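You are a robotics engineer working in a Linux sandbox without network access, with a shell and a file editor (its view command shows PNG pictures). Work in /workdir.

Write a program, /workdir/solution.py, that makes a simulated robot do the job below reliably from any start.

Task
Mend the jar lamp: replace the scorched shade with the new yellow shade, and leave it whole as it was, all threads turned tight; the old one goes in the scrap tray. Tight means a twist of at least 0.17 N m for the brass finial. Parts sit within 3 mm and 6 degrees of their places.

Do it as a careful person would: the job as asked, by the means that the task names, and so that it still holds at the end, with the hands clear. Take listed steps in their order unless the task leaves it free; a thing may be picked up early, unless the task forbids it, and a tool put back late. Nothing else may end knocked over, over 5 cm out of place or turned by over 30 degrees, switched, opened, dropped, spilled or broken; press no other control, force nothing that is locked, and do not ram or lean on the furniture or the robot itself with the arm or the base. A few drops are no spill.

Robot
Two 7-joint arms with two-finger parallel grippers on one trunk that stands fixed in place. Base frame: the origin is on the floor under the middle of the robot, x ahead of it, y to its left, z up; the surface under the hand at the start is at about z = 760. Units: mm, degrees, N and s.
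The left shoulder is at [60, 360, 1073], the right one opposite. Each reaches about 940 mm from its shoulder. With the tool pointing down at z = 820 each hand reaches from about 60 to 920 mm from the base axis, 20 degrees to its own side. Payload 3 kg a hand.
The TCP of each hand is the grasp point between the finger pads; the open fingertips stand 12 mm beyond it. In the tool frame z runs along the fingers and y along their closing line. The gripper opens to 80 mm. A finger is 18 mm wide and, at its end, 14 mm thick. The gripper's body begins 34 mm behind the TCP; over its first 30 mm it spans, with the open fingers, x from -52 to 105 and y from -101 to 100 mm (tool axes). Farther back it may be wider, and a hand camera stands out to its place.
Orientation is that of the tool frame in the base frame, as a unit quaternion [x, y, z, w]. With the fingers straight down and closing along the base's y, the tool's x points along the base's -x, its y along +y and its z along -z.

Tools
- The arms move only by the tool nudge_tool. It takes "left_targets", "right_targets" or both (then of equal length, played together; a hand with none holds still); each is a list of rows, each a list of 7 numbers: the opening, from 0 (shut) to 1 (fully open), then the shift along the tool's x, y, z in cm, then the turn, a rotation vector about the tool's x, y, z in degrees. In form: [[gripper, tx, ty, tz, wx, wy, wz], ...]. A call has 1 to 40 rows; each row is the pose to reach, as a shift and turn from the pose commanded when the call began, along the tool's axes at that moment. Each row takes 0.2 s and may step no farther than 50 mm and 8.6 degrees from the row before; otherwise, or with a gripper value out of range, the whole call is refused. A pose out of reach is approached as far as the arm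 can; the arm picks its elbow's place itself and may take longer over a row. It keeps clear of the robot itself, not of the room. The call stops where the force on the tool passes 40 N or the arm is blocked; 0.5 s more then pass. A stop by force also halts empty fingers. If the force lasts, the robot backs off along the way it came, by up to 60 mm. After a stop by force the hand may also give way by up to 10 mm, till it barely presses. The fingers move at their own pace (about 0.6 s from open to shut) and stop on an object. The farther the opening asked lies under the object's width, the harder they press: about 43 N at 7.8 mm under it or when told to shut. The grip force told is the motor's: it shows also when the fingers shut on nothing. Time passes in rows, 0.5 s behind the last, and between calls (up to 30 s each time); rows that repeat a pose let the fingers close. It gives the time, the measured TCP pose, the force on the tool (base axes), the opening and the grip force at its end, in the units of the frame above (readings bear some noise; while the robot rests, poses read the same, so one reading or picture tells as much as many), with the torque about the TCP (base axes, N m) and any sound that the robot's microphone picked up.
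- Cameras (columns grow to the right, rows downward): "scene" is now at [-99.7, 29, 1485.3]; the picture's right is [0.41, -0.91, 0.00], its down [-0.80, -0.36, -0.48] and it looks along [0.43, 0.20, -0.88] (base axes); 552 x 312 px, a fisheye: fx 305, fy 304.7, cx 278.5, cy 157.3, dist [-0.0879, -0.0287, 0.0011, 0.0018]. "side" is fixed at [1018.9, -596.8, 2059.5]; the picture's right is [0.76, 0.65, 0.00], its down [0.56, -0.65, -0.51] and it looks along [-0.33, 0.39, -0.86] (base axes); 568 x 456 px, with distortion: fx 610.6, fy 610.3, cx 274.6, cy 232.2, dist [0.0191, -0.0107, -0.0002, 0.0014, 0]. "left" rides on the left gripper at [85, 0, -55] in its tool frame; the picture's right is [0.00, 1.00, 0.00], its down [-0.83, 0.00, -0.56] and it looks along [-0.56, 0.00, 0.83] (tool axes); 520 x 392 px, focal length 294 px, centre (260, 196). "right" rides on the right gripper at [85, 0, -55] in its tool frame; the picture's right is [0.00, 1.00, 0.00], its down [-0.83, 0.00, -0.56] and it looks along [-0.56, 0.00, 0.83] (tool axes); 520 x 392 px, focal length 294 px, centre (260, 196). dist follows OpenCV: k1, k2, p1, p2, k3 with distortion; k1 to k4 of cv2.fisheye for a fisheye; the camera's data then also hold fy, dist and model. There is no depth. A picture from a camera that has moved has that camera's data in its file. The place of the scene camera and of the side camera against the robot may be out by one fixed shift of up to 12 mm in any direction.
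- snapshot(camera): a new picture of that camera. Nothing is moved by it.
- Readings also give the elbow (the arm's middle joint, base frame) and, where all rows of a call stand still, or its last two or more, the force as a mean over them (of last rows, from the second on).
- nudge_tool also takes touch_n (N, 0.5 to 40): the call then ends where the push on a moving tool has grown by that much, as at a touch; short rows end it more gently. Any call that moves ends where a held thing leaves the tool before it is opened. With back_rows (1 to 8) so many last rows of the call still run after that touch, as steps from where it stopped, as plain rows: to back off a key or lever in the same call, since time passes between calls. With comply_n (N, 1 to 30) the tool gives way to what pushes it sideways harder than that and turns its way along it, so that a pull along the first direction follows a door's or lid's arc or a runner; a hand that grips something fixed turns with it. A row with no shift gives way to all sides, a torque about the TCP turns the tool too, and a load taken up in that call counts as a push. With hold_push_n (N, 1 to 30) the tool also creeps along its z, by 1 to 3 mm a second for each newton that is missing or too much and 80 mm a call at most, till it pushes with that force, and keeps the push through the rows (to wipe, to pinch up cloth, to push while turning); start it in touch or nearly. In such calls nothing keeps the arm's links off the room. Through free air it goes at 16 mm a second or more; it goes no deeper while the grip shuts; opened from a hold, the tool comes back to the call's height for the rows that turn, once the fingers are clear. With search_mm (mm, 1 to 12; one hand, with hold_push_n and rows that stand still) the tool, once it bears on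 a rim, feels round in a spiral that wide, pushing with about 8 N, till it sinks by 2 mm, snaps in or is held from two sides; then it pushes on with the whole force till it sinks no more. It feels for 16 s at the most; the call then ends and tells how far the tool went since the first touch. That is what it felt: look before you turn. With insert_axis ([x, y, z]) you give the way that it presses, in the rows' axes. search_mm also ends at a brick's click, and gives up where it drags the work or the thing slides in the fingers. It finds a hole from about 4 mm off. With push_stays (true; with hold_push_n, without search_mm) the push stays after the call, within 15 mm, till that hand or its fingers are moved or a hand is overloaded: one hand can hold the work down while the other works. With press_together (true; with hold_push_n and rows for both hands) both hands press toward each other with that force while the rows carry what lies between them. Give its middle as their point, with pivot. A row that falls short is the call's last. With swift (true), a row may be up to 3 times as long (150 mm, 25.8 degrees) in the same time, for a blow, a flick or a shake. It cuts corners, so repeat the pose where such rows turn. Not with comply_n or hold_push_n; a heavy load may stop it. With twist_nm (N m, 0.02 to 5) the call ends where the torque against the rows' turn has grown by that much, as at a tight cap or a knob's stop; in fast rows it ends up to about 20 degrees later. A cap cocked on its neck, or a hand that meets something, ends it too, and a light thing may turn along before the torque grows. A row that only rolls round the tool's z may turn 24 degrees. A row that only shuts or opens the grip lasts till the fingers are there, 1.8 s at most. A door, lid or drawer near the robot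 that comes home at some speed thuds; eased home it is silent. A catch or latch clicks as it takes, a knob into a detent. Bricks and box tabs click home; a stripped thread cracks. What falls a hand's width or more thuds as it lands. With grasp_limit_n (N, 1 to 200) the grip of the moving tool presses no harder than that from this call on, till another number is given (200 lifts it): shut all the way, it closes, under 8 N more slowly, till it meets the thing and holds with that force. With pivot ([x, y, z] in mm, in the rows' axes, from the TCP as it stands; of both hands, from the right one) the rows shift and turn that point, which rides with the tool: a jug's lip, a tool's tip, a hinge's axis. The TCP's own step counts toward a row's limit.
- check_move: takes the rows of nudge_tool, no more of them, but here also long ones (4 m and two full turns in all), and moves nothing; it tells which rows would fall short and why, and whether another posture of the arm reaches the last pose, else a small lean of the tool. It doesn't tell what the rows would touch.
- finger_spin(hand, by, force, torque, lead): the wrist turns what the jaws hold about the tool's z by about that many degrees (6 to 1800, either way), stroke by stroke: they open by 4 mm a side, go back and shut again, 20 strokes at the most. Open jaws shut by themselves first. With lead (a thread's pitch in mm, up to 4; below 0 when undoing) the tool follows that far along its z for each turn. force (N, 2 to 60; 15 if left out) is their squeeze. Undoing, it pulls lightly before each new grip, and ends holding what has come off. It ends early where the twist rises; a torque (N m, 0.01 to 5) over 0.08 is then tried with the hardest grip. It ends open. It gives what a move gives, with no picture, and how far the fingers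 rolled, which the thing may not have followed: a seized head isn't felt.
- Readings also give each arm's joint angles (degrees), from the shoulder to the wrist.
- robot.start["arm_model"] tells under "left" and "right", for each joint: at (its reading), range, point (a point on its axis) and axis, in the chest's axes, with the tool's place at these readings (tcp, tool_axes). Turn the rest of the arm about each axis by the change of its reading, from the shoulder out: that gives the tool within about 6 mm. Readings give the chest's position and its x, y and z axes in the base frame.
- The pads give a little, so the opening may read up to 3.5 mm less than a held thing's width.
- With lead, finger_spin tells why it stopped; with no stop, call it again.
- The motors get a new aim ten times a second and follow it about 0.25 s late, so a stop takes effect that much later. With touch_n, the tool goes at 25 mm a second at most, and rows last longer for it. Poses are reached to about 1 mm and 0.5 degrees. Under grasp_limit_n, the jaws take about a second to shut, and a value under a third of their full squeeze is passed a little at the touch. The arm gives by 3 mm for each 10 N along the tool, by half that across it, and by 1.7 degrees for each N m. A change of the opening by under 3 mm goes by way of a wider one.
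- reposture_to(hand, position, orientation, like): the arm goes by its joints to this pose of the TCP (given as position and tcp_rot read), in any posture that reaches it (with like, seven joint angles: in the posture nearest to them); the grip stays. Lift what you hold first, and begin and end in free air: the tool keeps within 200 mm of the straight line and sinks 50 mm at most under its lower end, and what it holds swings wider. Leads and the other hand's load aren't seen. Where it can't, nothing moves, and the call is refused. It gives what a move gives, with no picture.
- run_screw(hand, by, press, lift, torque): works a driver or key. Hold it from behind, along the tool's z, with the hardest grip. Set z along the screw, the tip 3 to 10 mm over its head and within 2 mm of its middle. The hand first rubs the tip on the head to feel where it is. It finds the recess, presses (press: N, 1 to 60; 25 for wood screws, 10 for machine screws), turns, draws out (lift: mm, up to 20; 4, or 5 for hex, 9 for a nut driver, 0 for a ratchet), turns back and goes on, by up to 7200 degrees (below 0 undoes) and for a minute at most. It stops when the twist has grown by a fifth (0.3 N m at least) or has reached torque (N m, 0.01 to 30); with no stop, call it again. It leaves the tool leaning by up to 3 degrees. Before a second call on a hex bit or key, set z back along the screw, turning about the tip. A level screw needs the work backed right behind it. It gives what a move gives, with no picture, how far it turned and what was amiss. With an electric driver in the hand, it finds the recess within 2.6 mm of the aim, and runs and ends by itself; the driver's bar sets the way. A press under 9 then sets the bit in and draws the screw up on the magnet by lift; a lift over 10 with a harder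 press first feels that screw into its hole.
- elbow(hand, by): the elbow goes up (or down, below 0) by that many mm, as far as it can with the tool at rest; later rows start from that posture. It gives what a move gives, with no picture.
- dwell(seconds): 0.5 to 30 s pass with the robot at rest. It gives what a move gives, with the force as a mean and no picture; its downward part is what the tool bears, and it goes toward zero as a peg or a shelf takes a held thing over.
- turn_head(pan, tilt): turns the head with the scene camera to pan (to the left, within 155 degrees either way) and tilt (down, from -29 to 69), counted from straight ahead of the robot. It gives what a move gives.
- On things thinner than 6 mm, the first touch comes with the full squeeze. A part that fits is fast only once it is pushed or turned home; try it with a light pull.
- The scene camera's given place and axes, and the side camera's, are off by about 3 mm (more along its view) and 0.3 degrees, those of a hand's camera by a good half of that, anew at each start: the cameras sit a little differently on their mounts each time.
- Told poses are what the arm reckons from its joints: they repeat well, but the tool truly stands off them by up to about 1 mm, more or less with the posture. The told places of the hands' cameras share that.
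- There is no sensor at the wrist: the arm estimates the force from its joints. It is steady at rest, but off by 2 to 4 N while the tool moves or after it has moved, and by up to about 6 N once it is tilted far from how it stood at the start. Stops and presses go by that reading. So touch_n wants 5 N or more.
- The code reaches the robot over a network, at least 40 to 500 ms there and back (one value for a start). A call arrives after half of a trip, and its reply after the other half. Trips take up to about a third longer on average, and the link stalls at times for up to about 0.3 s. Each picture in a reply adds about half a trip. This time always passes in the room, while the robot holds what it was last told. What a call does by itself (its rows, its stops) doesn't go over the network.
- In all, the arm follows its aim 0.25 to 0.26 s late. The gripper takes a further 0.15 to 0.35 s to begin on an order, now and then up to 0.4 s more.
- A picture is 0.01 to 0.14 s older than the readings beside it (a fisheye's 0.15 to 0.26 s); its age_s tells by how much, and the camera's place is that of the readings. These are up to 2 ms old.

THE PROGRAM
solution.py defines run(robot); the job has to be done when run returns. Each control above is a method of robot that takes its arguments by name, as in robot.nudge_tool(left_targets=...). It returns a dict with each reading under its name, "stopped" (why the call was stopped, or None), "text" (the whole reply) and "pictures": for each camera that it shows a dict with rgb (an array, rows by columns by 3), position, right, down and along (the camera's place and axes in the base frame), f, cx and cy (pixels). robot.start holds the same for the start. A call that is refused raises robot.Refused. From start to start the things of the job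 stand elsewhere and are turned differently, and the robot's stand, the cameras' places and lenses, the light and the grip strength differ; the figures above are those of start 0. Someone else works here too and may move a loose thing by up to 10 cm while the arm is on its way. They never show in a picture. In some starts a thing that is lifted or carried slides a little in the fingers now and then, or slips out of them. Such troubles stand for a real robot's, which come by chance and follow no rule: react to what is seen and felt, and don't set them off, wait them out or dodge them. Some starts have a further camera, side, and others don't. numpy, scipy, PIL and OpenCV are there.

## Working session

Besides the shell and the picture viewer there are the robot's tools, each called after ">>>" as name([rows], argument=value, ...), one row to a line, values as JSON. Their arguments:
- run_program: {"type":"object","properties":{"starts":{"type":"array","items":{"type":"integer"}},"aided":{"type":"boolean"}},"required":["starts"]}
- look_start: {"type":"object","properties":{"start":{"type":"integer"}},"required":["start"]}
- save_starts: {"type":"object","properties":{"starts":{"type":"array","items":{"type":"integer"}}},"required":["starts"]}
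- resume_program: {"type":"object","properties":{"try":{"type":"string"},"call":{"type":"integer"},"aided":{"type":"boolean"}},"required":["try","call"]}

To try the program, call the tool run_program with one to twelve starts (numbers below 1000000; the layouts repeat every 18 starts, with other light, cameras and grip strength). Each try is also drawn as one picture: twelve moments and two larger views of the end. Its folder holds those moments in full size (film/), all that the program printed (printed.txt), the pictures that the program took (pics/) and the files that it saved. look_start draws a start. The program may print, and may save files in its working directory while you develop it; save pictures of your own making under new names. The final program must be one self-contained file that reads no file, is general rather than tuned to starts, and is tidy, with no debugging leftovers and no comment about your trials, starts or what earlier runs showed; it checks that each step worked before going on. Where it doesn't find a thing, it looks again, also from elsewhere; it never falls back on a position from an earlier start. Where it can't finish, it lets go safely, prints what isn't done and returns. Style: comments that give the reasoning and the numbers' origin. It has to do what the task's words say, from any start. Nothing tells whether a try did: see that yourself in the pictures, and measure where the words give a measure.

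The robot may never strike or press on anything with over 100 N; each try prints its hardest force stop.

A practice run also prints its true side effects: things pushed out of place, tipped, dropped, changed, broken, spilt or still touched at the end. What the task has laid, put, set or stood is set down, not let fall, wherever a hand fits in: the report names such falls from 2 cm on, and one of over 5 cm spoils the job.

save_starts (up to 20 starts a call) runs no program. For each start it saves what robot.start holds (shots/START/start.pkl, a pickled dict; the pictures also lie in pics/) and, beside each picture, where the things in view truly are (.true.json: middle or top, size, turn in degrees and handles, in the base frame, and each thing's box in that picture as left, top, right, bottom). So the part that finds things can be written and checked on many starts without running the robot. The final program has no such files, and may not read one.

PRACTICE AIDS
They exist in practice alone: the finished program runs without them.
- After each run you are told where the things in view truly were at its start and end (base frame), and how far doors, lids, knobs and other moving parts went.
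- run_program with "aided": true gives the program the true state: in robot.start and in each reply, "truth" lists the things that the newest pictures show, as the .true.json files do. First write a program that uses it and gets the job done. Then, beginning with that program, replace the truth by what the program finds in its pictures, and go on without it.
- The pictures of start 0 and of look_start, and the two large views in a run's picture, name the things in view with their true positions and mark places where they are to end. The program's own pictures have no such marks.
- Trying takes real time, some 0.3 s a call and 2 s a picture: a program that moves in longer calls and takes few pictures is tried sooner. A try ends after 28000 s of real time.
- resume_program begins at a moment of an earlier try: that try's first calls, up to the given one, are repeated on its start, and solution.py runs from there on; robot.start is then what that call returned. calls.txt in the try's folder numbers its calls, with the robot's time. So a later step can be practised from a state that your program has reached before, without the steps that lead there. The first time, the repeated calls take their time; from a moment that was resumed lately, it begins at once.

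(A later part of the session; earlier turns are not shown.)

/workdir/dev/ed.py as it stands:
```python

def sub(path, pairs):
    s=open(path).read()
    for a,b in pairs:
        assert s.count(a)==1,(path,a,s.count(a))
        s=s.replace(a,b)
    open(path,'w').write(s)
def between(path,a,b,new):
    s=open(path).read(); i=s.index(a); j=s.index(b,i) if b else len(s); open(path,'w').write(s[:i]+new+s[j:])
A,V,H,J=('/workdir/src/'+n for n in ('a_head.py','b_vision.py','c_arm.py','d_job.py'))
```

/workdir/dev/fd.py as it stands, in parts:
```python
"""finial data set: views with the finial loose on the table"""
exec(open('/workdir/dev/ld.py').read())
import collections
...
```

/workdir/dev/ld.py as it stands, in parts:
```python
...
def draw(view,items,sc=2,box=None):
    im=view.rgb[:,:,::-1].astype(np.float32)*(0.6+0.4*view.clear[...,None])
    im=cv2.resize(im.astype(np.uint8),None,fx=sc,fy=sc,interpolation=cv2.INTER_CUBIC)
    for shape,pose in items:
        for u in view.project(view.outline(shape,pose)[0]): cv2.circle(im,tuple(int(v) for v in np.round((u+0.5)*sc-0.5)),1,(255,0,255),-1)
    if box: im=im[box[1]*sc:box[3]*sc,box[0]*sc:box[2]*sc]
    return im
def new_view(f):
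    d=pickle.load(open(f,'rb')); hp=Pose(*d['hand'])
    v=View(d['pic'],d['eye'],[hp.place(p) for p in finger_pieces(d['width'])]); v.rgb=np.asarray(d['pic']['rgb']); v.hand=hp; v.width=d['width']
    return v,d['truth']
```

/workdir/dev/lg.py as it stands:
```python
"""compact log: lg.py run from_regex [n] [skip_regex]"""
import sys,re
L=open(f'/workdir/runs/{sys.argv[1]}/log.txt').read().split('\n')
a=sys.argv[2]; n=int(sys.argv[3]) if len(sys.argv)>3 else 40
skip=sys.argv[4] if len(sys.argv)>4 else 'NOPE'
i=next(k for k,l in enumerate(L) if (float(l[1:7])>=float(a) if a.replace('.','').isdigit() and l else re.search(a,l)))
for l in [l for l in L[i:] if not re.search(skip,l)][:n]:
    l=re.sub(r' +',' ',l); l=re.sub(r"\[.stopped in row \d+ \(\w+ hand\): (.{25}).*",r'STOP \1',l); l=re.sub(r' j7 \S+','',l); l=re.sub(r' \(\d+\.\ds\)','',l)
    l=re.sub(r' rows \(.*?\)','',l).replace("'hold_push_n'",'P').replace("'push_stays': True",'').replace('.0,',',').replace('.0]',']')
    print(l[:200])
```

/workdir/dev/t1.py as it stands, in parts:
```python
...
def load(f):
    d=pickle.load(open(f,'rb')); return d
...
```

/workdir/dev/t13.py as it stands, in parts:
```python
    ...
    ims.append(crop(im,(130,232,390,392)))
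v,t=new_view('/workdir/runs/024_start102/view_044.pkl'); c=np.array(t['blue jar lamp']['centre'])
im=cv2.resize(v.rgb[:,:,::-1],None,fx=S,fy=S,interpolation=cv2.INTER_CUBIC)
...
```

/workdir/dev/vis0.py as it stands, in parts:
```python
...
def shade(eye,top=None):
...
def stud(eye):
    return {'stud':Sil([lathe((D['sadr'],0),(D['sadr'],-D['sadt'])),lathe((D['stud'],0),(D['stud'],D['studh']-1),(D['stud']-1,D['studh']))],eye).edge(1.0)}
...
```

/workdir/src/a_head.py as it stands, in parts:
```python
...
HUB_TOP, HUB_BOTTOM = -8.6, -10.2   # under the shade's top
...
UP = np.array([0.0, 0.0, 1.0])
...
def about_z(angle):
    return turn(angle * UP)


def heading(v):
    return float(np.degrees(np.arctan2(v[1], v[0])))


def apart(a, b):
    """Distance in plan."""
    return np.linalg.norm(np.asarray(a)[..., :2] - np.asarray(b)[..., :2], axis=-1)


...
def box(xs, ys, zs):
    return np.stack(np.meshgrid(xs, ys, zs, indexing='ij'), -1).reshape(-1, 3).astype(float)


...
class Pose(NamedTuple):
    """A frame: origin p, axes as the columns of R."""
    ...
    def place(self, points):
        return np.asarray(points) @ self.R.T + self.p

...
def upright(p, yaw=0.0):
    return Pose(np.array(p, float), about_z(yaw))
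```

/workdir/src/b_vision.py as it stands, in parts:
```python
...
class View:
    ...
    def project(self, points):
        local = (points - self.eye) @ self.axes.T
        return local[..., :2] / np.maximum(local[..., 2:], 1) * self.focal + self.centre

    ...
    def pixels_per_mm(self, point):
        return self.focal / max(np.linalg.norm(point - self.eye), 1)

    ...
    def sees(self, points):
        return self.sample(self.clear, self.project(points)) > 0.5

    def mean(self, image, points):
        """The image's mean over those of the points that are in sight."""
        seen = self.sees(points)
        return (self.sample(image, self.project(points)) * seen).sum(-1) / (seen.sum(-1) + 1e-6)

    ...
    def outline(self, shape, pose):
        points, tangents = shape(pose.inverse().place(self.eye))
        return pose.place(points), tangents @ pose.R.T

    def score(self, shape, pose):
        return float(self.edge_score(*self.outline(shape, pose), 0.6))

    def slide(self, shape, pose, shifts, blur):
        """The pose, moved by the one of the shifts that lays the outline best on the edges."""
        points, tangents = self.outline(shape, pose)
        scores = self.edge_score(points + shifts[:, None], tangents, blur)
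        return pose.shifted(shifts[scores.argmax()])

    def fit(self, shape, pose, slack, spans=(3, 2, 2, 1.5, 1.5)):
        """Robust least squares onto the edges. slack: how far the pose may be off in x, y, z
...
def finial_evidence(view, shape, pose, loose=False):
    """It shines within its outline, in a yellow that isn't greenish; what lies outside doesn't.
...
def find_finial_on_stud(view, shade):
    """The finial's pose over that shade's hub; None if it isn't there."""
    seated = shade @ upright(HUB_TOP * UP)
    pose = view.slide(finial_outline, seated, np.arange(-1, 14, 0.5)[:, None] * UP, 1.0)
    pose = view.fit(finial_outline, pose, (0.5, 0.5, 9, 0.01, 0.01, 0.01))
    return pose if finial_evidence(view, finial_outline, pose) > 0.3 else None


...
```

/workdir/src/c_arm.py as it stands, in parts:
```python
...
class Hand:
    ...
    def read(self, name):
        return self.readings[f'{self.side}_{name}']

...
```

View /workdir/v/m.png

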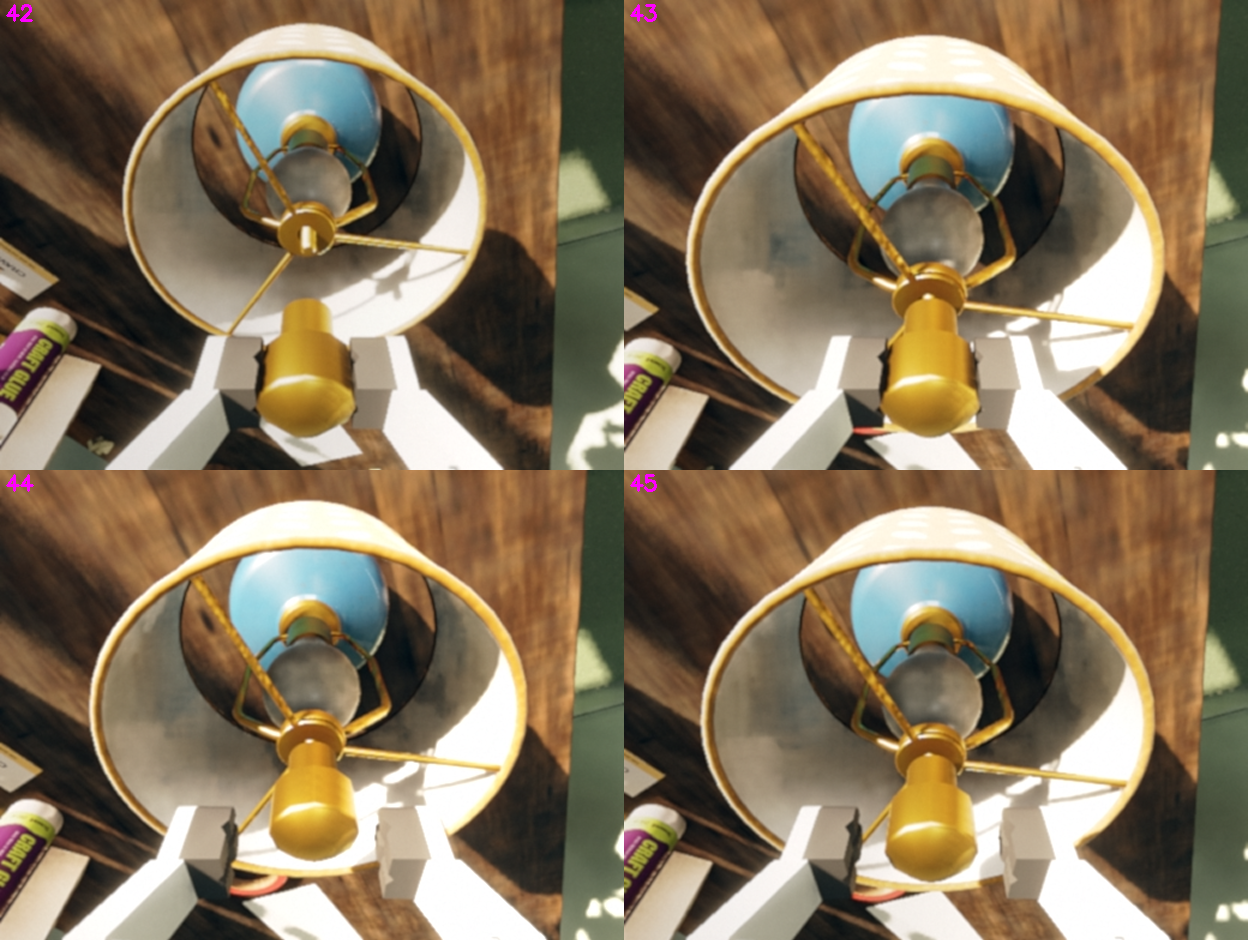

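```bash
cd /workdir && cat > dev/t20.py <<'E'
exec(open('/workdir/dev/ld.py').read())
ims=[]
for run,ns in (('025_start200',(3,42,43,74)),('025_start201',(3,))):
  for n in ns:
    v,t=new_view(f'/workdir/runs/{run}/view_{n:03d}.pkl')
    c=t['blue jar lamp']['centre']; print(n,t['blue jar lamp']['key'], v.hand.yaw)
    # ortho-rectify at harp's height
    z=760+140
    g=np.stack(np.meshgrid(np.arange(-70,70,0.35),np.arange(70,-70,-0.35)),-1)
    P=np.dstack([g+np.array(c[:2]),np.full(g.shape[:2],z)])
    im=cv2.remap(v.rgb[:,:,::-1].copy(),v.project(P).astype(np.float32),None,cv2.INTER_CUBIC)
    cv2.putText(im,f"{n} yaw {t['blue jar lamp']['key'][1]}",(5,20),0,0.7,(255,0,255),2); ims.append(im)
cv2.imwrite('/workdir/v/m.png',np.hstack(ims[:4]))
E
python3 dev/t20.py
```

```text
3 ([553.0, 173.0, 849.0], -56.0, 0) 53.59176793403466
42 ([553.0, 174.0, 849.0], 163.0, 0) 69.31634371993154
43 ([553.0, 174.0, 850.0], 163.0, 0) 69.22177115282642
74 ([554.0, 174.0, 849.0], 161.0, 0) 17.605431888214
3 ([505.0, 131.0, 849.0], -95.0, 0) 47.64590606374632
```

View /workdir/v/m.png

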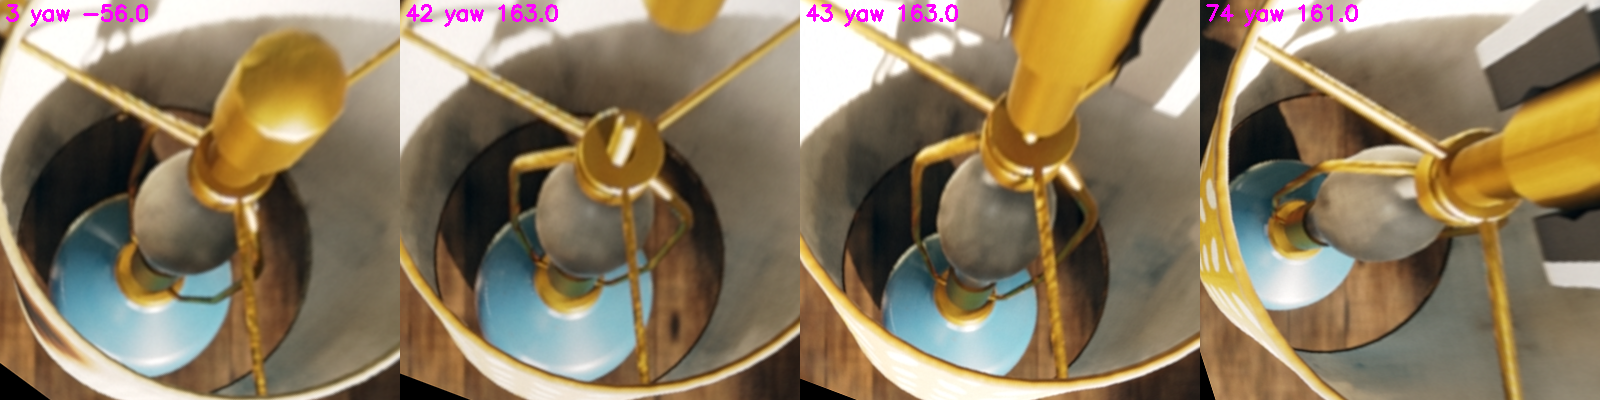

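```bash
cd /workdir && python3 dev/lg.py 025_start200 186 40 'settle_sh|>> (watch|spot)|snapshot' | cut -c1-170
```

```text
[ 186.1] find_finial_on_stud (552.2,171.9,932.6) yaw 34.8 tilt 0.0
[ 186.1] >> unscrew left
[ 186.1] >> grip_head left scorched shade 
[ 187.8] #127 l 1 -> (553.2,172.4,995.6) yaw 69.0 tilt 0.3 F (0.8,-1.9,-0.7) Tz -0.21 w 39.9 0.1 
[ 192.8] #128 l 22 -> (552.6,171.6,990.6) yaw -91.6 tilt 0.2 F (1.5,0.9,0.8) Tz 0.1 w 39.9 0.0 
[ 196.5] #129 l 15 -> (552.2,171.8,987.2) yaw 159.3 tilt 0.2 F (-1.2,0.6,0.9) Tz -0.09 w 39.9 0.0 
[ 197.7] find_finial_on_stud (552.6,172.3,933.0) yaw 35.0 tilt 0.0
[ 197.7] >> tare
[ 199] #132 l 1 -> (552.3,171.8,987.2) yaw 158.4 tilt 0.2 F (-1.5,-0.5,1.0) Tz -0.07 w 39.9 0.0 
[ 199.8] #133 l 1 -> (552.2,171.8,987.2) yaw 157.5 tilt 0.3 F (0.1,-0.6,1.4) Tz -0.21 w 39.9 0.0 
[ 200.7] #134 l 1 -> (552.2,171.8,987.2) yaw 156.3 tilt 0.2 F (0.5,-0.1,1.1) Tz -0.05 w 39.9 0.1 
[ 201.6] #135 l 1 -> (552.3,171.8,987.3) yaw 155.4 tilt 0.3 F (0.5,-1,0.6) Tz 0.0 w 39.9 0.0 
[ 202.4] #136 l 1 -> (552.3,171.8,987.3) yaw 154.3 tilt 0.3 F (0.4,0.3,0.6) Tz -0.02 w 39.9 0.1 
[ 203.3] #137 l 1 -> (552.3,171.8,987.3) yaw 153.4 tilt 0.3 F (-0.3,0.7,0.2) Tz 0.01 w 39.9 0.1 
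[ 204.2] #138 l 1 -> (552.3,171.8,987.3) yaw 152.3 tilt 0.3 F (0.4,-0.4,0.6) Tz 0.08 w 39.9 0.0 
[ 205.1] #139 l 1 -> (552.3,171.8,987.3) yaw 151.4 tilt 0.2 F (1,-0.1,-0.1) Tz -0.05 w 39.9 0.1 
[ 206] #140 l 1 -> (552.3,171.8,987.3) yaw 150.5 tilt 0.2 F (0.9,-1.3,-0.5) Tz -0.05 w 39.9 0.1 
[ 206.8] #141 l 1 -> (552.3,171.8,987.3) yaw 149.5 tilt 0.3 F (0.1,0.7,-0.9) Tz -0.34 w 39.9 0.2 
[ 206.8] idle (0.21,-0.23,0.40,-0.07)
[ 208.5] #142 l 5 {'touch_n': 6.0} -> (552.8,172.6,963.2) yaw 158.8 tilt 0.3 F (-1.5,1.4,0.8) Tz 0.06 w 39.9 0.1 
[ 209.3] #143 l 1 -> (551.7,172.3,957.8) yaw 159.3 tilt 0.2 F (-0.1,-0.4,-0.5) Tz -0.22 w 39.9 0.1 
[ 210.2] #144 l 1 -> (553.1,172.3,958.2) yaw 159.2 tilt 0.4 F (-0.2,1,-0.4) Tz -0.17 w 39.9 0.0 
[ 211.5] #145 l 1 -> (553.4,172.2,958.3) yaw 159.3 tilt 0.3 F (-0.8,0.8,0.9) Tz -0.12 w 23.6 44.2 
[ 211.5] >> loosen left 
[ 212.8] #146 l 3 {, P: 18.0} -> (553.9,171.8,958.3) yaw 159.3 tilt 0.2 F (-5.7,1.9,19.5) Tz -0.22 w 23.6 44.7 
[ 212.8] TRUTH blue jar lamp ([553, 173, 850], -55, 0)
[ 212.8] TRUTH brass finial ([553, 172, 951], -143, 0)
[ 212.8] TRUTH scorched shade ([553, 172, 890], -55, 0)
[ 214] #147 l 3 {, P: 18.0} -> (553.4,172.1,958.2) yaw 159.3 tilt 0.2 F (-2.5,-0.1,17.8) Tz -0.38 w 23.6 43.4 
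[ 214] TRUTH blue jar lamp ([553, 173, 849], -55, 0)
[ 214] TRUTH brass finial ([553, 173, 950], -143, 0)
[ 214] TRUTH scorched shade ([553, 173, 890], -55, 0)
[ 215.3] #148 l 3 {, P: 18.0} -> (553.4,172.1,958.2) yaw 159.3 tilt 0.2 F (-2.3,0.4,18.1) Tz -0.41 w 23.6 44.0 
[ 216.6] #149 l 3 {, P: 18.0} -> (553.9,172.2,957.7) yaw 165.3 tilt 0.4 F (-2.5,1.7,17.4) Tz -0.38 w 23.9 44.7 
[ 216.6] TRUTH brass finial ([553, 173, 950], -141, 0)
[ 217.9] #150 l 3 {, P: 18.0} -> (553.8,172.4,957.2) yaw 172.5 tilt 0.6 F (1,0.6,18.0) Tz -0.42 w 23.9 43.7 
[ 219.1] #151 l 3 {, P: 18.0} -> (553.7,172.7,956.6) yaw 179.3 tilt 0.5 F (0.9,2.2,14.1) Tz -0.6 w 23.9 44.2 
[ 220.4] #152 l 3 {, P: 18.0} -> (553.9,172.6,955.3) yaw -173.3 tilt 0.4 F (-0.1,0.5,16.4) Tz -0.1 w 23.9 43.9 
[ 221.7] #153 l 3 {P: 2} -> (552.8,173.2,955.4) yaw -172.9 tilt 0.5 F (3.6,-1.4,0.8) Tz -0.06 w 23.9 44.0 
[ 221.7] TRUTH blue jar lamp ([552, 173, 850], -54, 0)
```

```bash
cd /workdir && python3 dev/lg.py 025_start200 221 60 'settle_sh|>> (watch|spot)|snapshot' | cut -c1-170; grep -n "TRUTH blue jar" runs/025_start200/log.txt | sed -n '38,60p' | cut -c1-100
```

```text
[ 221.7] #153 l 3 {P: 2} -> (552.8,173.2,955.4) yaw -172.9 tilt 0.5 F (3.6,-1.4,0.8) Tz -0.06 w 23.9 44.0 
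[ 221.7] TRUTH blue jar lamp ([552, 173, 850], -54, 0)
[ 221.7] TRUTH brass finial ([552, 173, 951], -141, 0)
[ 221.7] TRUTH scorched shade ([552, 173, 890], -54, 0)
[ 222.8] TRUTH brass finial ([551, 173, 951], -141, 0)
[ 222.8] find_finial_on_stud (552.3,172.9,934.4) yaw 35.8 tilt 0.0
[ 226.1] #156 l 11 -> (552.6,173.3,954.0) yaw 69.1 tilt 0.2 F (0.4,-0.2,-0.2) Tz -0.31 w 23.9 43.9 
[ 226.1] TRUTH blue jar lamp ([553, 174, 850], 163, 0)
[ 226.1] TRUTH brass finial ([553, 174, 950], 76, 0)
[ 226.1] TRUTH scorched shade ([552, 174, 890], 163, 0)
[ 226.1] >> comes_off left
[ 229.6] #158 l 8 {'touch_n': 6.0} -> (552.3,173.1,967.7) yaw 69.1 tilt 0.3 F (-1.5,-0.2,-2.7) Tz -0.05 w 23.9 43.7 
[ 229.6] TRUTH blue jar lamp ([553, 174, 849], 163, 0)
[ 229.6] TRUTH brass finial ([553, 174, 965], 76, 0)
[ 229.6] TRUTH scorched shade ([552, 175, 890], 163, 0)
[ 230.7] >> put_finial_down left
[ 230.7] >> free_spot finial 
[ 230.7] spot (750,115,760.0)
[ 231.8] #160 l 2 -> (551.9,173.9,1015.3) yaw 69.1 tilt 0.2 F (-0.5,-0.4,-0.5) Tz -0.2 w 23.9 43.4 
[ 231.8] TRUTH brass finial ([552, 175, 1012], 76, 0)
[ 231.8] TRUTH large glue bottle ([922, 293, 834], -63, 0)
[ 236.1] #161 l 18 -> (750.2,114.7,1015.1) yaw -64.2 tilt 0.2 F (-0.7,0,-0.4) Tz -0.06 w 23.9 44.2 
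[ 236.1] TRUTH brass finial ([751, 114, 1012], -57, 0)
[ 236.1] TRUTH front fabric margin ([902, -69, 860], None, None)
[ 236.1] TRUTH floral lampshade ([965, -47, 861], -70, 90)
[ 237.4] #162 l 3 -> (750.7,115.3,965.3) yaw -64.6 tilt 0.4 F (0,0.8,-0.5) Tz -0.23 w 23.9 43.9 
[ 237.4] TRUTH brass finial ([751, 115, 962], -58, 0)
[ 237.4] TRUTH business card ([905, 204, 760], -77, 0)
[ 237.4] >> see_held_finial left
[ 238.6] find_finial_in_hand (749.9,115.1,944.7) yaw -64.6 tilt 0.6
[ 238.6] held (-0.1,-0.3,-20.1) yaw 0.0 tilt 1.0
[ 240.3] #165 l 3 -> (750.5,114.9,951.0) yaw -49.9 tilt 0.4 F (-0.2,-0.4,1.1) Tz -0.05 w 23.9 44.1 
[ 240.3] TRUTH brass finial ([751, 114, 948], -43, 0)
[ 242.4] #166 l 7 -> (750.5,115.4,800.3) yaw -49.4 tilt 0.3 F (0.8,0.6,-0.7) Tz -0.01 w 23.9 44.0 
[ 242.4] TRUTH brass finial ([751, 115, 797], -42, 0)
[ 244.9] #167 l 10 {'touch_n': 6.0} -> (751,115.4,780.9) yaw -49.4 tilt 0.2 F (0.1,-1.1,0.5) Tz 0.15 w 23.9 43.8 STOP the force on the tool cha
[ 244.9] TRUTH brass finial ([752, 115, 778], -42, 0)
[ 246.2] #168 l 3 {'touch_n': 6.0} -> (750.9,115.4,780.9) yaw -49.4 tilt 0.2 F (-0.1,-1.5,0.8) Tz 0.0 w 23.9 43.7 STOP the force on the tool cha
[ 246.2] >> release left 
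[ 247.4] #169 l 1 -> (750.8,115.3,780.8) yaw -49.4 tilt 0.4 F (0.8,-0.4,0.5) Tz 0.06 w 39.9 0.2 
[ 247.4] TRUTH brass finial ([751, 115, 777], -42, 0)
[ 248.7] #170 l 3 -> (750.3,115.4,825.3) yaw -49.4 tilt 0.4 F (0.4,-1.2,-2.2) Tz -0.05 w 39.9 0.0 
[ 248.7] >> scrap_old_shade
[ 248.7] >> inspect_tray
[ 251.1] #171 l 8 -> (750.2,116.1,1015.5) yaw -49.4 tilt 0.4 F (0,-0.1,-1.7) Tz -0.08 w 39.9 0.0 
[ 254.3] #172 l 12 -> (420.9,402.4,1198.6) yaw -0.1 tilt 0.5 F (-0.1,1.1,-1.3) Tz -0.17 w 39.9 0.0 
[ 256.1] #173 r 6 -> (472.6,-248.4,1079.1) yaw -0.0 tilt 0.3 F (0.1,-1.2,0.0) Tz 0.13 w 80.2 0.1 
[ 256.1] TRUTH scrap tray ([543, -253, 780], -82, 0)
[ 257] #174 r 1 -> (473.7,-248.4,1080.4) yaw 0.0 tilt 0.0 F (0.4,-0.5,-1.1) Tz 0.04 w 80.2 0.1 
[ 258.2] find_tray 0.62 (544.5,-251.9,802.4) yaw 8.3 tilt 0.0 | 0.60 (541.9,-249,805.2) yaw 10.5 tilt 0.0 | 0.59 (543.7,-247.2,802.8) yaw 8.3 tilt 0.0
[ 258.2] >> fetch_shade scorched shade 
[ 258.2] >> inspect right scorched shade
[ 261.9] #177 r 11 -> (552.7,172.3,1017.0) yaw -0.1 tilt 0.0 F (0.9,-0.2,-0.2) Tz 0.05 w 80.2 0.2 
[ 261.9] TRUTH double-sided tape roll ([750, 470, 766], -90, 0)
[ 262.8] #178 r 1 -> (551.7,173,996.4) yaw -0.1 tilt 0.3 F (0.7,-0.6,-1.1) Tz 0.08 w 80.2 0.1 
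[ 264] find_shades 0.80 (554.9,175.8,935.0) yaw 12.7 tilt 0.0 | 0.42 (558.1,181.4,931.5) yaw 13.5 tilt 0.0 | 0.05 (571,256.1,928.4) yaw -27.4 tilt 0.0
[ 264] >> calibrate right scorched shade
[ 266.3] #181 r 4 -> (551.1,173.7,995.9) yaw -27.5 tilt 0.3 F (0.9,0.2,-1.0) Tz 0.04 w 80.2 0.0 
[ 271.7] #184 r 16 -> (551.9,172.8,996.2) yaw 92.1 tilt 0.5 F (1,-0.6,-0.8) Tz 0.09 w 80.2 0.0 
[ 277.3] #187 r 17 -> (551.8,172.3,995.9) yaw -147.6 tilt 0.3 F (1.8,-0.4,-1.1) Tz -0.01 w 80.2 0.2 
711:[ 539.2]       TRUTH blue jar lamp ([554.0, 175.0, 849.0], 162.0, 0)
762:[ 574.8]       TRUTH blue jar lamp ([554.0, 175.0, 849.0], 161.0, 0)
765:[ 576.0]       TRUTH blue jar lamp ([554.0, 175.0, 850.0], 161.0, 0)
767:[ 577.3]       TRUTH blue jar lamp ([554.0, 175.0, 849.0], 161.0, 0)
824:[ 614.6]       TRUTH blue jar lamp ([554.0, 174.0, 849.0], 161.0, 0)
827:[ 615.9]       TRUTH blue jar lamp ([554.0, 175.0, 849.0], 161.0, 0)
830:[ 617.2]       TRUTH blue jar lamp ([554.0, 174.0, 849.0], 161.0, 0)
833:[ 618.5]       TRUTH blue jar lamp ([554.0, 175.0, 850.0], 161.0, 0)
839:[ 620.6]       TRUTH blue jar lamp ([554.0, 175.0, 849.0], 161.0, 0)
851:[ 629.2]       TRUTH blue jar lamp ([554.0, 175.0, 850.0], 161.0, 0)
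854:[ 630.5]       TRUTH blue jar lamp ([554.0, 174.0, 849.0], 161.0, 0)
856:[ 631.8]       TRUTH blue jar lamp ([554.0, 175.0, 849.0], 161.0, 0)
865:[ 636.9]       TRUTH blue jar lamp ([554.0, 174.0, 849.0], 161.0, 0)
930:[ 679.4]       TRUTH blue jar lamp ([554.0, 175.0, 849.0], 161.0, 0)
934:[ 680.7]       TRUTH blue jar lamp ([554.0, 174.0, 850.0], 161.0, 0)
937:[ 682.0]       TRUTH blue jar lamp ([554.0, 174.0, 849.0], 161.0, 0)
962:[ 697.9]       TRUTH blue jar lamp ([554.0, 175.0, 849.0], 161.0, 0)
1049:[ 755.3]       TRUTH blue jar lamp ([554.0, 174.0, 850.0], 161.0, 0)
1052:[ 756.6]       TRUTH blue jar lamp ([554.0, 174.0, 849.0], 161.0, 0)
1097:[ 779.3]       TRUTH blue jar lamp ([554.0, 175.0, 850.0], 161.0, 0)
1103:[ 781.4]       TRUTH blue jar lamp ([554.0, 174.0, 849.0], 161.0, 0)
```

```bash
cd /workdir && for r in 200 203 206 207 208; do echo == $r; grep -B4 "!! watch_lamp" runs/025_start$r/log.txt | grep -v TRUTH | grep -v '^--' | grep -v '>>' | sed -E 's/ +/ /g' | cut -c1-110; done
```

```text
== 200
[ 539.2] #384 snapshot left view 55
[ 539.2] settle_shade 0.80 (555.3,174.3,935.4) yaw -86.6 tilt 0.0 (0.1s)
[ 539.2] find_finial_on_stud None (0.0s)
[ 539.2] !! watch_lamp Setback the lamp is not as it was a moment ago
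[ 645.7] #468 snapshot left view 60
[ 645.7] settle_shade 0.75 (554.7,174.1,935.5) yaw -86.7 tilt 0.0 (0.2s)
[ 645.7] find_finial_on_stud None (0.0s)
[ 645.7] !! watch_lamp Setback the lamp is not as it was a moment ago
[ 718.4] #530 snapshot left view 65
[ 718.4] settle_shade 0.81 (554.9,174.1,935.7) yaw -86.3 tilt 0.0 (0.1s)
[ 718.4] find_finial_on_stud None (0.0s)
[ 718.4] !! watch_lamp Setback the lamp is not as it was a moment ago
== 203
[ 567.5] #455 snapshot left view 58
[ 567.5] settle_shade 0.77 (629.4,14.1,935.0) yaw -20.5 tilt 0.0 (0.1s)
[ 567.5] find_finial_on_stud None (0.0s)
[ 567.5] !! watch_lamp Setback the lamp is not as it was a moment ago
== 206
[ 872.7] #598 snapshot right view 90
[ 872.7] settle_shade 0.77 (692.1,-92.6,935.4) yaw -98.0 tilt 0.0 (0.2s)
[ 872.7] find_finial_on_stud None (0.0s)
[ 872.7] !! watch_lamp Setback the lamp is not as it was a moment ago
[ 906.1] #615 snapshot right view 93
[ 906.1] settle_shade 0.68 (692.0,-92.9,935.4) yaw -96.5 tilt 0.0 (0.2s)
[ 906.1] find_finial_on_stud None (0.0s)
[ 906.1] !! watch_lamp Setback the lamp is not as it was a moment ago
[ 939.5] #634 snapshot right view 96
[ 939.5] settle_shade 0.62 (691.8,-92.9,935.4) yaw -96.0 tilt 0.0 (0.2s)
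[ 939.5] find_finial_on_stud None (0.0s)
[ 939.5] !! watch_lamp Setback the lamp is not as it was a moment ago
[ 971.1] #651 snapshot right view 99
[ 971.1] settle_shade 0.62 (692.0,-93.1,935.3) yaw -96.0 tilt 0.0 (0.2s)
[ 971.1] find_finial_on_stud None (0.0s)
[ 971.1] !! watch_lamp Setback the lamp is not as it was a moment ago
== 207
[ 693.8] #481 snapshot left view 64
[ 693.8] settle_shade 0.81 (571.0,141.7,935.3) yaw -11.5 tilt 0.1 (0.1s)
[ 693.8] find_finial_on_stud None (0.0s)
[ 693.8] !! watch_lamp Setback the lamp is not as it was a moment ago
[ 747.8] #530 snapshot left view 73
[ 747.8] settle_shade 0.79 (571.3,141.8,935.3) yaw -12.2 tilt 0.0 (0.1s)
[ 747.8] find_finial_on_stud None (0.0s)
[ 747.8] !! watch_lamp Setback the lamp is not as it was a moment ago
[ 799.8] #577 snapshot left view 81
[ 799.8] settle_shade 0.81 (571.2,141.8,935.3) yaw -12.8 tilt 0.0 (0.1s)
[ 799.8] find_finial_on_stud None (0.0s)
[ 799.8] !! watch_lamp Setback the lamp is not as it was a moment ago
== 208
[ 595.9] #418 snapshot left view 57
[ 595.9] settle_shade 0.78 (760.5,15.0,935.4) yaw -158.8 tilt 0.1 (0.1s)
[ 595.9] find_finial_on_stud None (0.0s)
[ 595.9] !! watch_lamp Setback the lamp is not as it was a moment ago
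```

```bash
cd /workdir && cat > dev/t21.py <<'E'
"""dataset for find_finial_on_stud: all calls in logs"""
exec(open('/workdir/dev/ld.py').read())
import re
rows=[]
for run in sorted(glob.glob('/workdir/runs/02[345]_*')):
    L=open(run+'/log.txt').read().split('\n'); n=None; lamp=None; fin=None
    for i,l in enumerate(L):
        m=re.search(r'snapshot \w+ view (\d+)',l)
        if m: n=int(m[1])
        m=re.search(r'settle_shade \S+ \((.*?)\) yaw (\S+)',l)
        if m and abs(eval(m[1])[2]-935)<4: lamp=upright(eval(m[1]),float(m[2]))
        if 'find_finial_on_stud' in l and lamp is not None: rows.append((run,n,lamp,'None' not in l))
print(len(rows))
out=[]
for run,n,lamp,res in rows:
    v,t=new_view(f'{run}/view_{n:03d}.pkl')
    f=t.get('brass finial'); c=np.array(f['centre'])
    on=apart(c,lamp.p)<6 and 935<c[2]<960
    seated = lamp @ upright(HUB_TOP * UP)
    pose = v.slide(finial_outline, seated, np.arange(-1, 14, 0.5)[:, None] * UP, 1.0)
    pose = v.fit(finial_outline, pose, (0.5, 0.5, 9, 0.01, 0.01, 0.01))
    points = v.outline(finial_outline, pose)[0]; middle = points.mean(0)
    inside = np.vstack([middle + scale * (points - middle) for scale in (0.35, 0.7)])
    outside = middle + (1.3 + 0.17 / v.pixels_per_mm(middle)) * (points - middle)
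    brass = v.mean(v.brass, inside); redness = v.mean(v.red * v.brass, inside) / max(brass, 0.01)
    out.append((run[-12:],n,on,v.width,finial_evidence(v,finial_outline,pose),v.score(finial_outline,pose),v.mean(v.shine,inside),brass,redness,v.mean(v.brass,outside),pose.p[2]-(c[2]-17.7),lamp))
pickle.dump([o[:-1]+(tuple(o[-1]),) for o in out],open('/workdir/dev/t21.pkl','wb'))
for on in (True,False):
  for shut in (True,False):
    A=np.array([o[4:11] for o in out if o[2]==on and (abs(o[3]-23.7)<1.5)==shut])
    if len(A): print('on',on,'shut',shut,len(A)); print(np.round(np.percentile(A,[0,1,5,50,95,99,100],axis=0),2))
E
python3 dev/t21.py
```

```text
863
on True shut True 261
[[ 0.16  0.4   0.92  0.89  0.18  0.25 -0.72]
 [ 0.19  0.43  0.94  0.9   0.18  0.28 -0.44]
 [ 0.27  0.6   0.97  0.92  0.2   0.31 -0.09]
 [ 0.44  0.73  0.99  0.96  0.27  0.5   0.99]
 [ 0.57  0.82  1.    1.    0.33  0.63  1.71]
 [ 0.61  0.83  1.    1.    0.35  0.66  2.1 ]
 [ 0.65  0.84  1.    1.    0.38  0.7   2.63]]
on True shut False 514
[[ 0.17  0.25  0.83  0.75  0.17  0.08 -1.83]
 [ 0.43  0.51  0.94  0.81  0.17  0.1  -1.38]
 [ 0.53  0.58  0.96  0.87  0.21  0.14 -0.42]
 [ 0.68  0.73  0.99  0.95  0.29  0.24  0.51]
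 [ 0.77  0.8   1.    0.97  0.35  0.32  1.31]
 [ 0.79  0.82  1.    0.99  0.37  0.36  1.85]
 [ 0.81  0.83  1.    1.    0.38  0.42  3.12]]
on False shut True 41
[[-1.0400e+00  2.0000e-02  7.0000e-02  3.0000e-02  1.1000e-01  4.0000e-02
   1.6617e+02]
 [-1.0300e+00  2.0000e-02  9.0000e-02  3.0000e-02  1.2000e-01  4.0000e-02
   1.6629e+02]
 [-9.8000e-01  3.0000e-02  1.2000e-01  3.0000e-02  1.3000e-01  5.0000e-02
   1.6647e+02]
 [-7.5000e-01  6.0000e-02  2.0000e-01  1.5000e-01  2.4000e-01  2.2000e-01
   1.7365e+02]
 [-2.8000e-01  1.3000e-01  4.2000e-01  3.5000e-01  3.4000e-01  2.5000e-01
   1.7759e+02]
 [-2.1000e-01  1.5000e-01  4.5000e-01  3.9000e-01  3.6000e-01  2.5000e-01
   1.7802e+02]
 [-2.0000e-01  1.5000e-01  4.5000e-01  4.0000e-01  3.7000e-01  2.5000e-01
   1.7827e+02]]
on False shut False 47
[[-1.0700e+00  4.0000e-02  1.0000e-02  1.0000e-02  1.3000e-01  4.0000e-02
   1.6497e+02]
 [-1.0300e+00  5.0000e-02  3.0000e-02  2.0000e-02  1.4000e-01  4.0000e-02
   1.6512e+02]
 [-9.5000e-01  5.0000e-02  5.0000e-02  4.0000e-02  2.0000e-01  6.0000e-02
   1.6593e+02]
 [-6.8000e-01  1.1000e-01  2.0000e-01  1.4000e-01  2.6000e-01  2.4000e-01
   1.7563e+02]
 [-2.7000e-01  1.7000e-01  3.9000e-01  3.3000e-01  3.3000e-01  3.0000e-01
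   1.8366e+02]
 [-0.0000e+00  2.1000e-01  5.7000e-01  5.0000e-01  3.4000e-01  3.2000e-01
   1.8589e+02]
 [ 1.7000e-01  2.3000e-01  7.0000e-01  6.4000e-01  3.5000e-01  3.3000e-01
   1.8729e+02]]
```

```bash
cd /workdir && cat > dev/t22.py <<'E'
exec(open('/workdir/dev/ld.py').read())
out=pickle.load(open('/workdir/dev/t21.pkl','rb'))
T=sorted([o for o in out if o[2]],key=lambda o:o[5]+o[6])[:8]; F=sorted([o for o in out if not o[2]],key=lambda o:-o[5]-o[6])[:4]
ims=[]
for o in T+F:
    print(o[0],o[1],o[2],np.round(o[3:11],2))
    run=glob.glob('/workdir/runs/*'+o[0].split('/')[-1])[-1]
    v,t=new_view(f'{run}/view_{o[1]:03d}.pkl'); lamp=Pose(*o[11])
    seated = lamp @ upright(HUB_TOP * UP)
    pose = v.slide(finial_outline, seated, np.arange(-1, 14, 0.5)[:, None] * UP, 1.0)
    pose = v.fit(finial_outline, pose, (0.5, 0.5, 9, 0.01, 0.01, 0.01))
    u=v.project(pose.place(15*UP)).astype(int); x0=np.clip(u[0]-80,0,360); y0=np.clip(u[1]-80,0,232)
    ims.append(draw(v,[(finial_outline,pose)],2,(x0,y0,x0+160,y0+160)))
cv2.imwrite('/workdir/v/m.png',np.vstack([np.hstack(ims[i:i+4]) for i in (0,4,8)]))
E
python3 dev/t22.py
```

```text
025_start206 96 True [39.9   0.17  0.25  0.99  0.96  0.31  0.28 -0.83]
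025_start206 93 True [39.9   0.18  0.25  1.    0.97  0.31  0.27 -1.65]
025_start206 99 True [39.9   0.21  0.31  1.    0.97  0.31  0.3  -1.13]
025_start206 90 True [39.9   0.23  0.31  0.99  0.95  0.31  0.28 -0.38]
/023_start14 6 True [79.9   0.35  0.35  0.99  0.82  0.32  0.15 -0.39]
/023_start13 67 True [39.8   0.47  0.52  0.83  0.75  0.26  0.24 -1.18]
025_start206 75 True [24.    0.28  0.41  0.95  0.95  0.31  0.33 -0.72]
025_start206 63 True [24.    0.29  0.4   0.98  0.98  0.31  0.31 -0.09]
s/023_start4 23 False [8.0000e+01 1.7000e-01 2.3000e-01 7.0000e-01 6.4000e-01 3.2000e-01
 1.1000e-01 1.6529e+02]
/023_start14 31 False [ 2.3800e+01 -2.2000e-01  1.3000e-01  4.5000e-01  4.0000e-01  3.4000e-01
  2.5000e-01  1.6647e+02]
025_start205 32 False [ 2.3800e+01 -2.0000e-01  1.5000e-01  4.2000e-01  3.5000e-01  2.7000e-01
  2.3000e-01  1.6617e+02]
025_start205 31 False [ 2.3800e+01 -2.8000e-01  1.4000e-01  3.9000e-01  3.3000e-01  2.7000e-01
  2.5000e-01  1.6647e+02]
```

View /workdir/v/m.png

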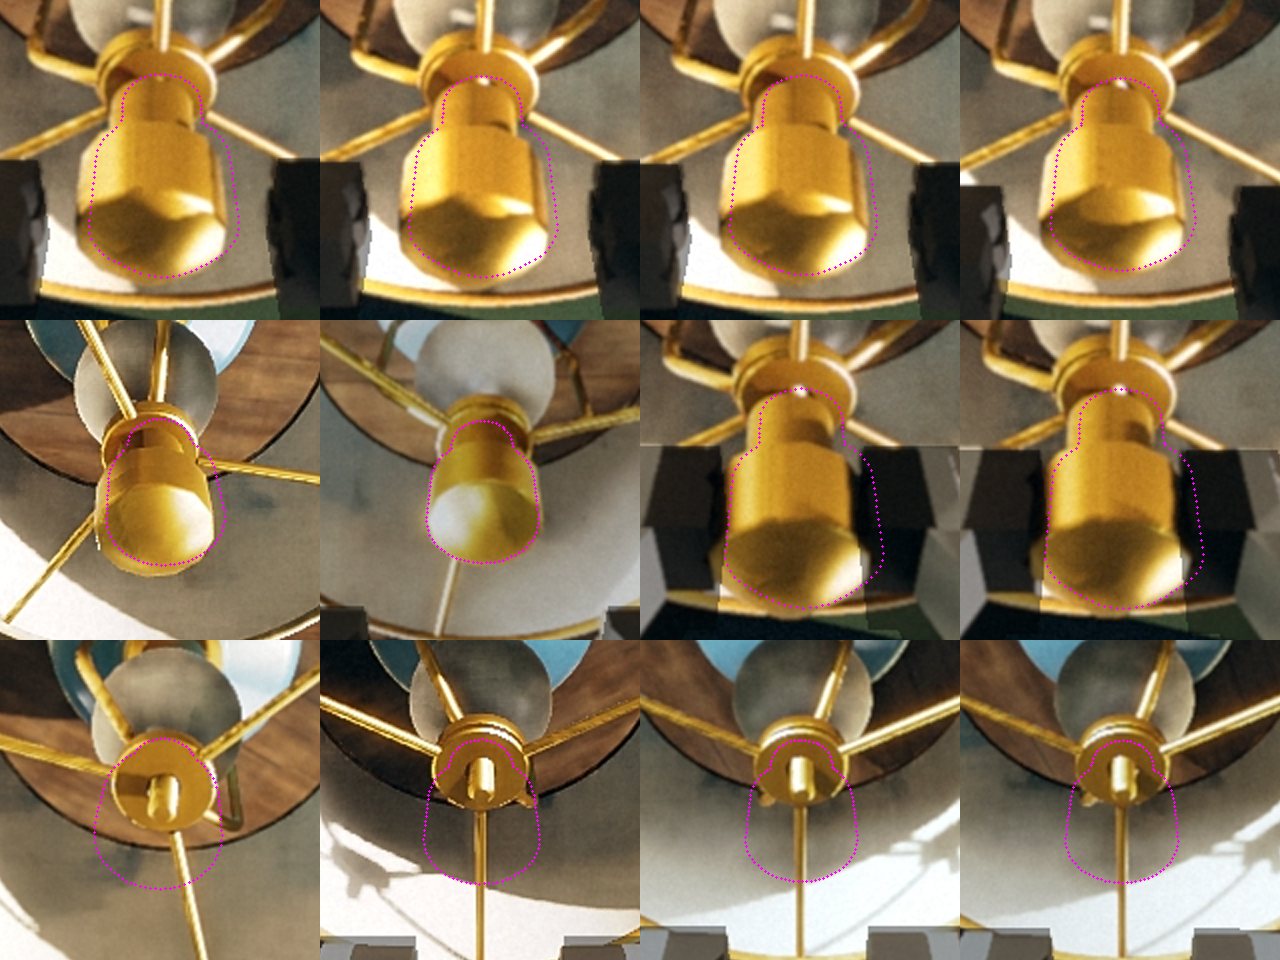

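```bash
cd /workdir && cat > /tmp/e.py <<'E'
exec(open('dev/ed.py').read())
between(V,'def finial_evidence','def settle_finial','''def finial_evidence(view, shape, pose, loose=False):
    """It shines within its outline, in a yellow that isn't greenish. A loose one must also be
    wholly in sight, with nothing but the table or the tray around it."""
    points = view.outline(shape, pose)[0]
    middle = points.mean(0)
    inside = np.vstack([middle + scale * (points - middle) for scale in (0.35, 0.7)])
    brass = view.mean(view.brass, inside)
    redness = view.mean(view.red * view.brass, inside) / max(brass, 0.01)
    lacks = [0.75 - view.mean(view.shine, inside), 0.35 - brass, 3 * (0.18 - redness)]
    if loose:
        outside = middle + (1.3 + 0.17 / view.pixels_per_mm(middle)) * (points - middle)
        plain = (view.red > 0.14) | ((view.dark | view.grey) & (view.light < 5.3))
        lacks += [0.9 - view.sees(points).mean(), view.mean(view.brass, outside) - 0.2,
                  0.6 * (0.85 - view.mean(plain, outside))]
    return view.score(shape, pose) - np.maximum(lacks, 0).sum()


''')
between(V,'def find_finial_on_stud','class TableMap','''def find_finial_on_stud(view, shade):
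    """The finial's pose over that shade's hub; None if it isn't there. The hub has 2 mm of play
    on the stud. Across the view that can be measured; along it, it looks like a height."""
    seated = shade @ upright(HUB_TOP * UP)
    shifts = box([0], np.arange(-2.5, 3, 0.5), np.arange(-1, 14, 0.5))
    pose = view.slide(finial_outline, seated, shifts @ about_z(heading(shade.p - view.eye)).T, 1.0)
    pose = view.fit(finial_outline, pose, (0.5, 0.5, 9, 0.01, 0.01, 0.01))
    return pose if finial_evidence(view, finial_outline, pose) > 0.33 else None


''')
E
python3 /tmp/e.py && cat > dev/t23.py <<'E'
exec(open('/workdir/dev/ld.py').read())
out=pickle.load(open('/workdir/dev/t21.pkl','rb'))
ev=[]; _fe=finial_evidence
def finial_evidence(*a,**k):
    e=_fe(*a,**k); ev.append((e,a[2])); return e
R=[]
for o in out:
    run=glob.glob('/workdir/runs/*'+o[0].split('/')[-1])[-1]
    v,t=new_view(f'{run}/view_{o[1]:03d}.pkl'); lamp=Pose(*o[11])
    find_finial_on_stud(v,lamp); e,p=ev[-1]; c=np.array(t['brass finial']['centre'])
    R.append((o[2],abs(o[3]-23.7)<1.5,e,p.p[2]-(c[2]-17.7),apart(p.p,c),o[0],o[1]))
for on in (True,False):
  for shut in (True,False):
    A=np.array([r[2:5] for r in R if r[0]==on and r[1]==shut]); print(on,shut,len(A)); print(np.round(np.percentile(A,[0,1,5,50,95,99,100],axis=0),2).T[:3 if on else 1])
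print(sorted([r for r in R if r[0]],key=lambda r:r[2])[:3]); print(sorted([r for r in R if r[0]],key=lambda r:-abs(r[3]-0.5))[:5])
E
python3 dev/t23.py
```

```text
True True 261
[[ 0.43  0.54  0.6   0.74  0.82  0.83  0.85]
 [-0.64 -0.52 -0.    0.98  1.81  2.48  2.63]
 [ 0.03  0.05  0.18  0.62  1.44  2.19  2.92]]
True False 514
[[ 0.51  0.56  0.61  0.73  0.8   0.82  0.83]
 [-1.83 -1.35 -0.37  0.52  1.42  2.08  3.12]
 [ 0.04  0.09  0.16  0.58  1.18  1.57  1.88]]
False True 41
[[-0.92 -0.9  -0.86 -0.53 -0.12 -0.08 -0.07]]
False False 47
[[-1.54 -1.5  -0.92 -0.57 -0.14  0.04  0.17]]
[(np.True_, True, np.float64(0.43348908165149896), np.float64(1.681647178542903), np.float64(2.9169589019445654), '025_start206', 77), (np.True_, True, np.float64(0.5076328189671017), np.float64(2.0142511178474933), np.float64(2.38867807667513), '025_start206', 76), (np.True_, False, np.float64(0.5097113416265104), np.float64(0.41620692474918997), np.float64(1.1868789634220847), '025_start203', 59)]
[(np.True_, False, np.float64(0.6164978934969042), np.float64(3.122703351500718), np.float64(1.594408656674766), '025_start205', 36), (np.True_, False, np.float64(0.5811740591266675), np.float64(-1.8272231956568703), np.float64(1.1049217874629824), '024_start114', 9), (np.True_, False, np.float64(0.561501272513133), np.float64(-1.7716542916358549), np.float64(1.066712215528802), '025_start200', 61), (np.True_, False, np.float64(0.6014056472538738), np.float64(-1.687415444409794), np.float64(1.6419857738395003), '/023_start12', 6), (np.True_, True, np.float64(0.705374846486592), np.float64(2.633067209956721), np.float64(1.900718965684459), '025_start206', 88)]
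```

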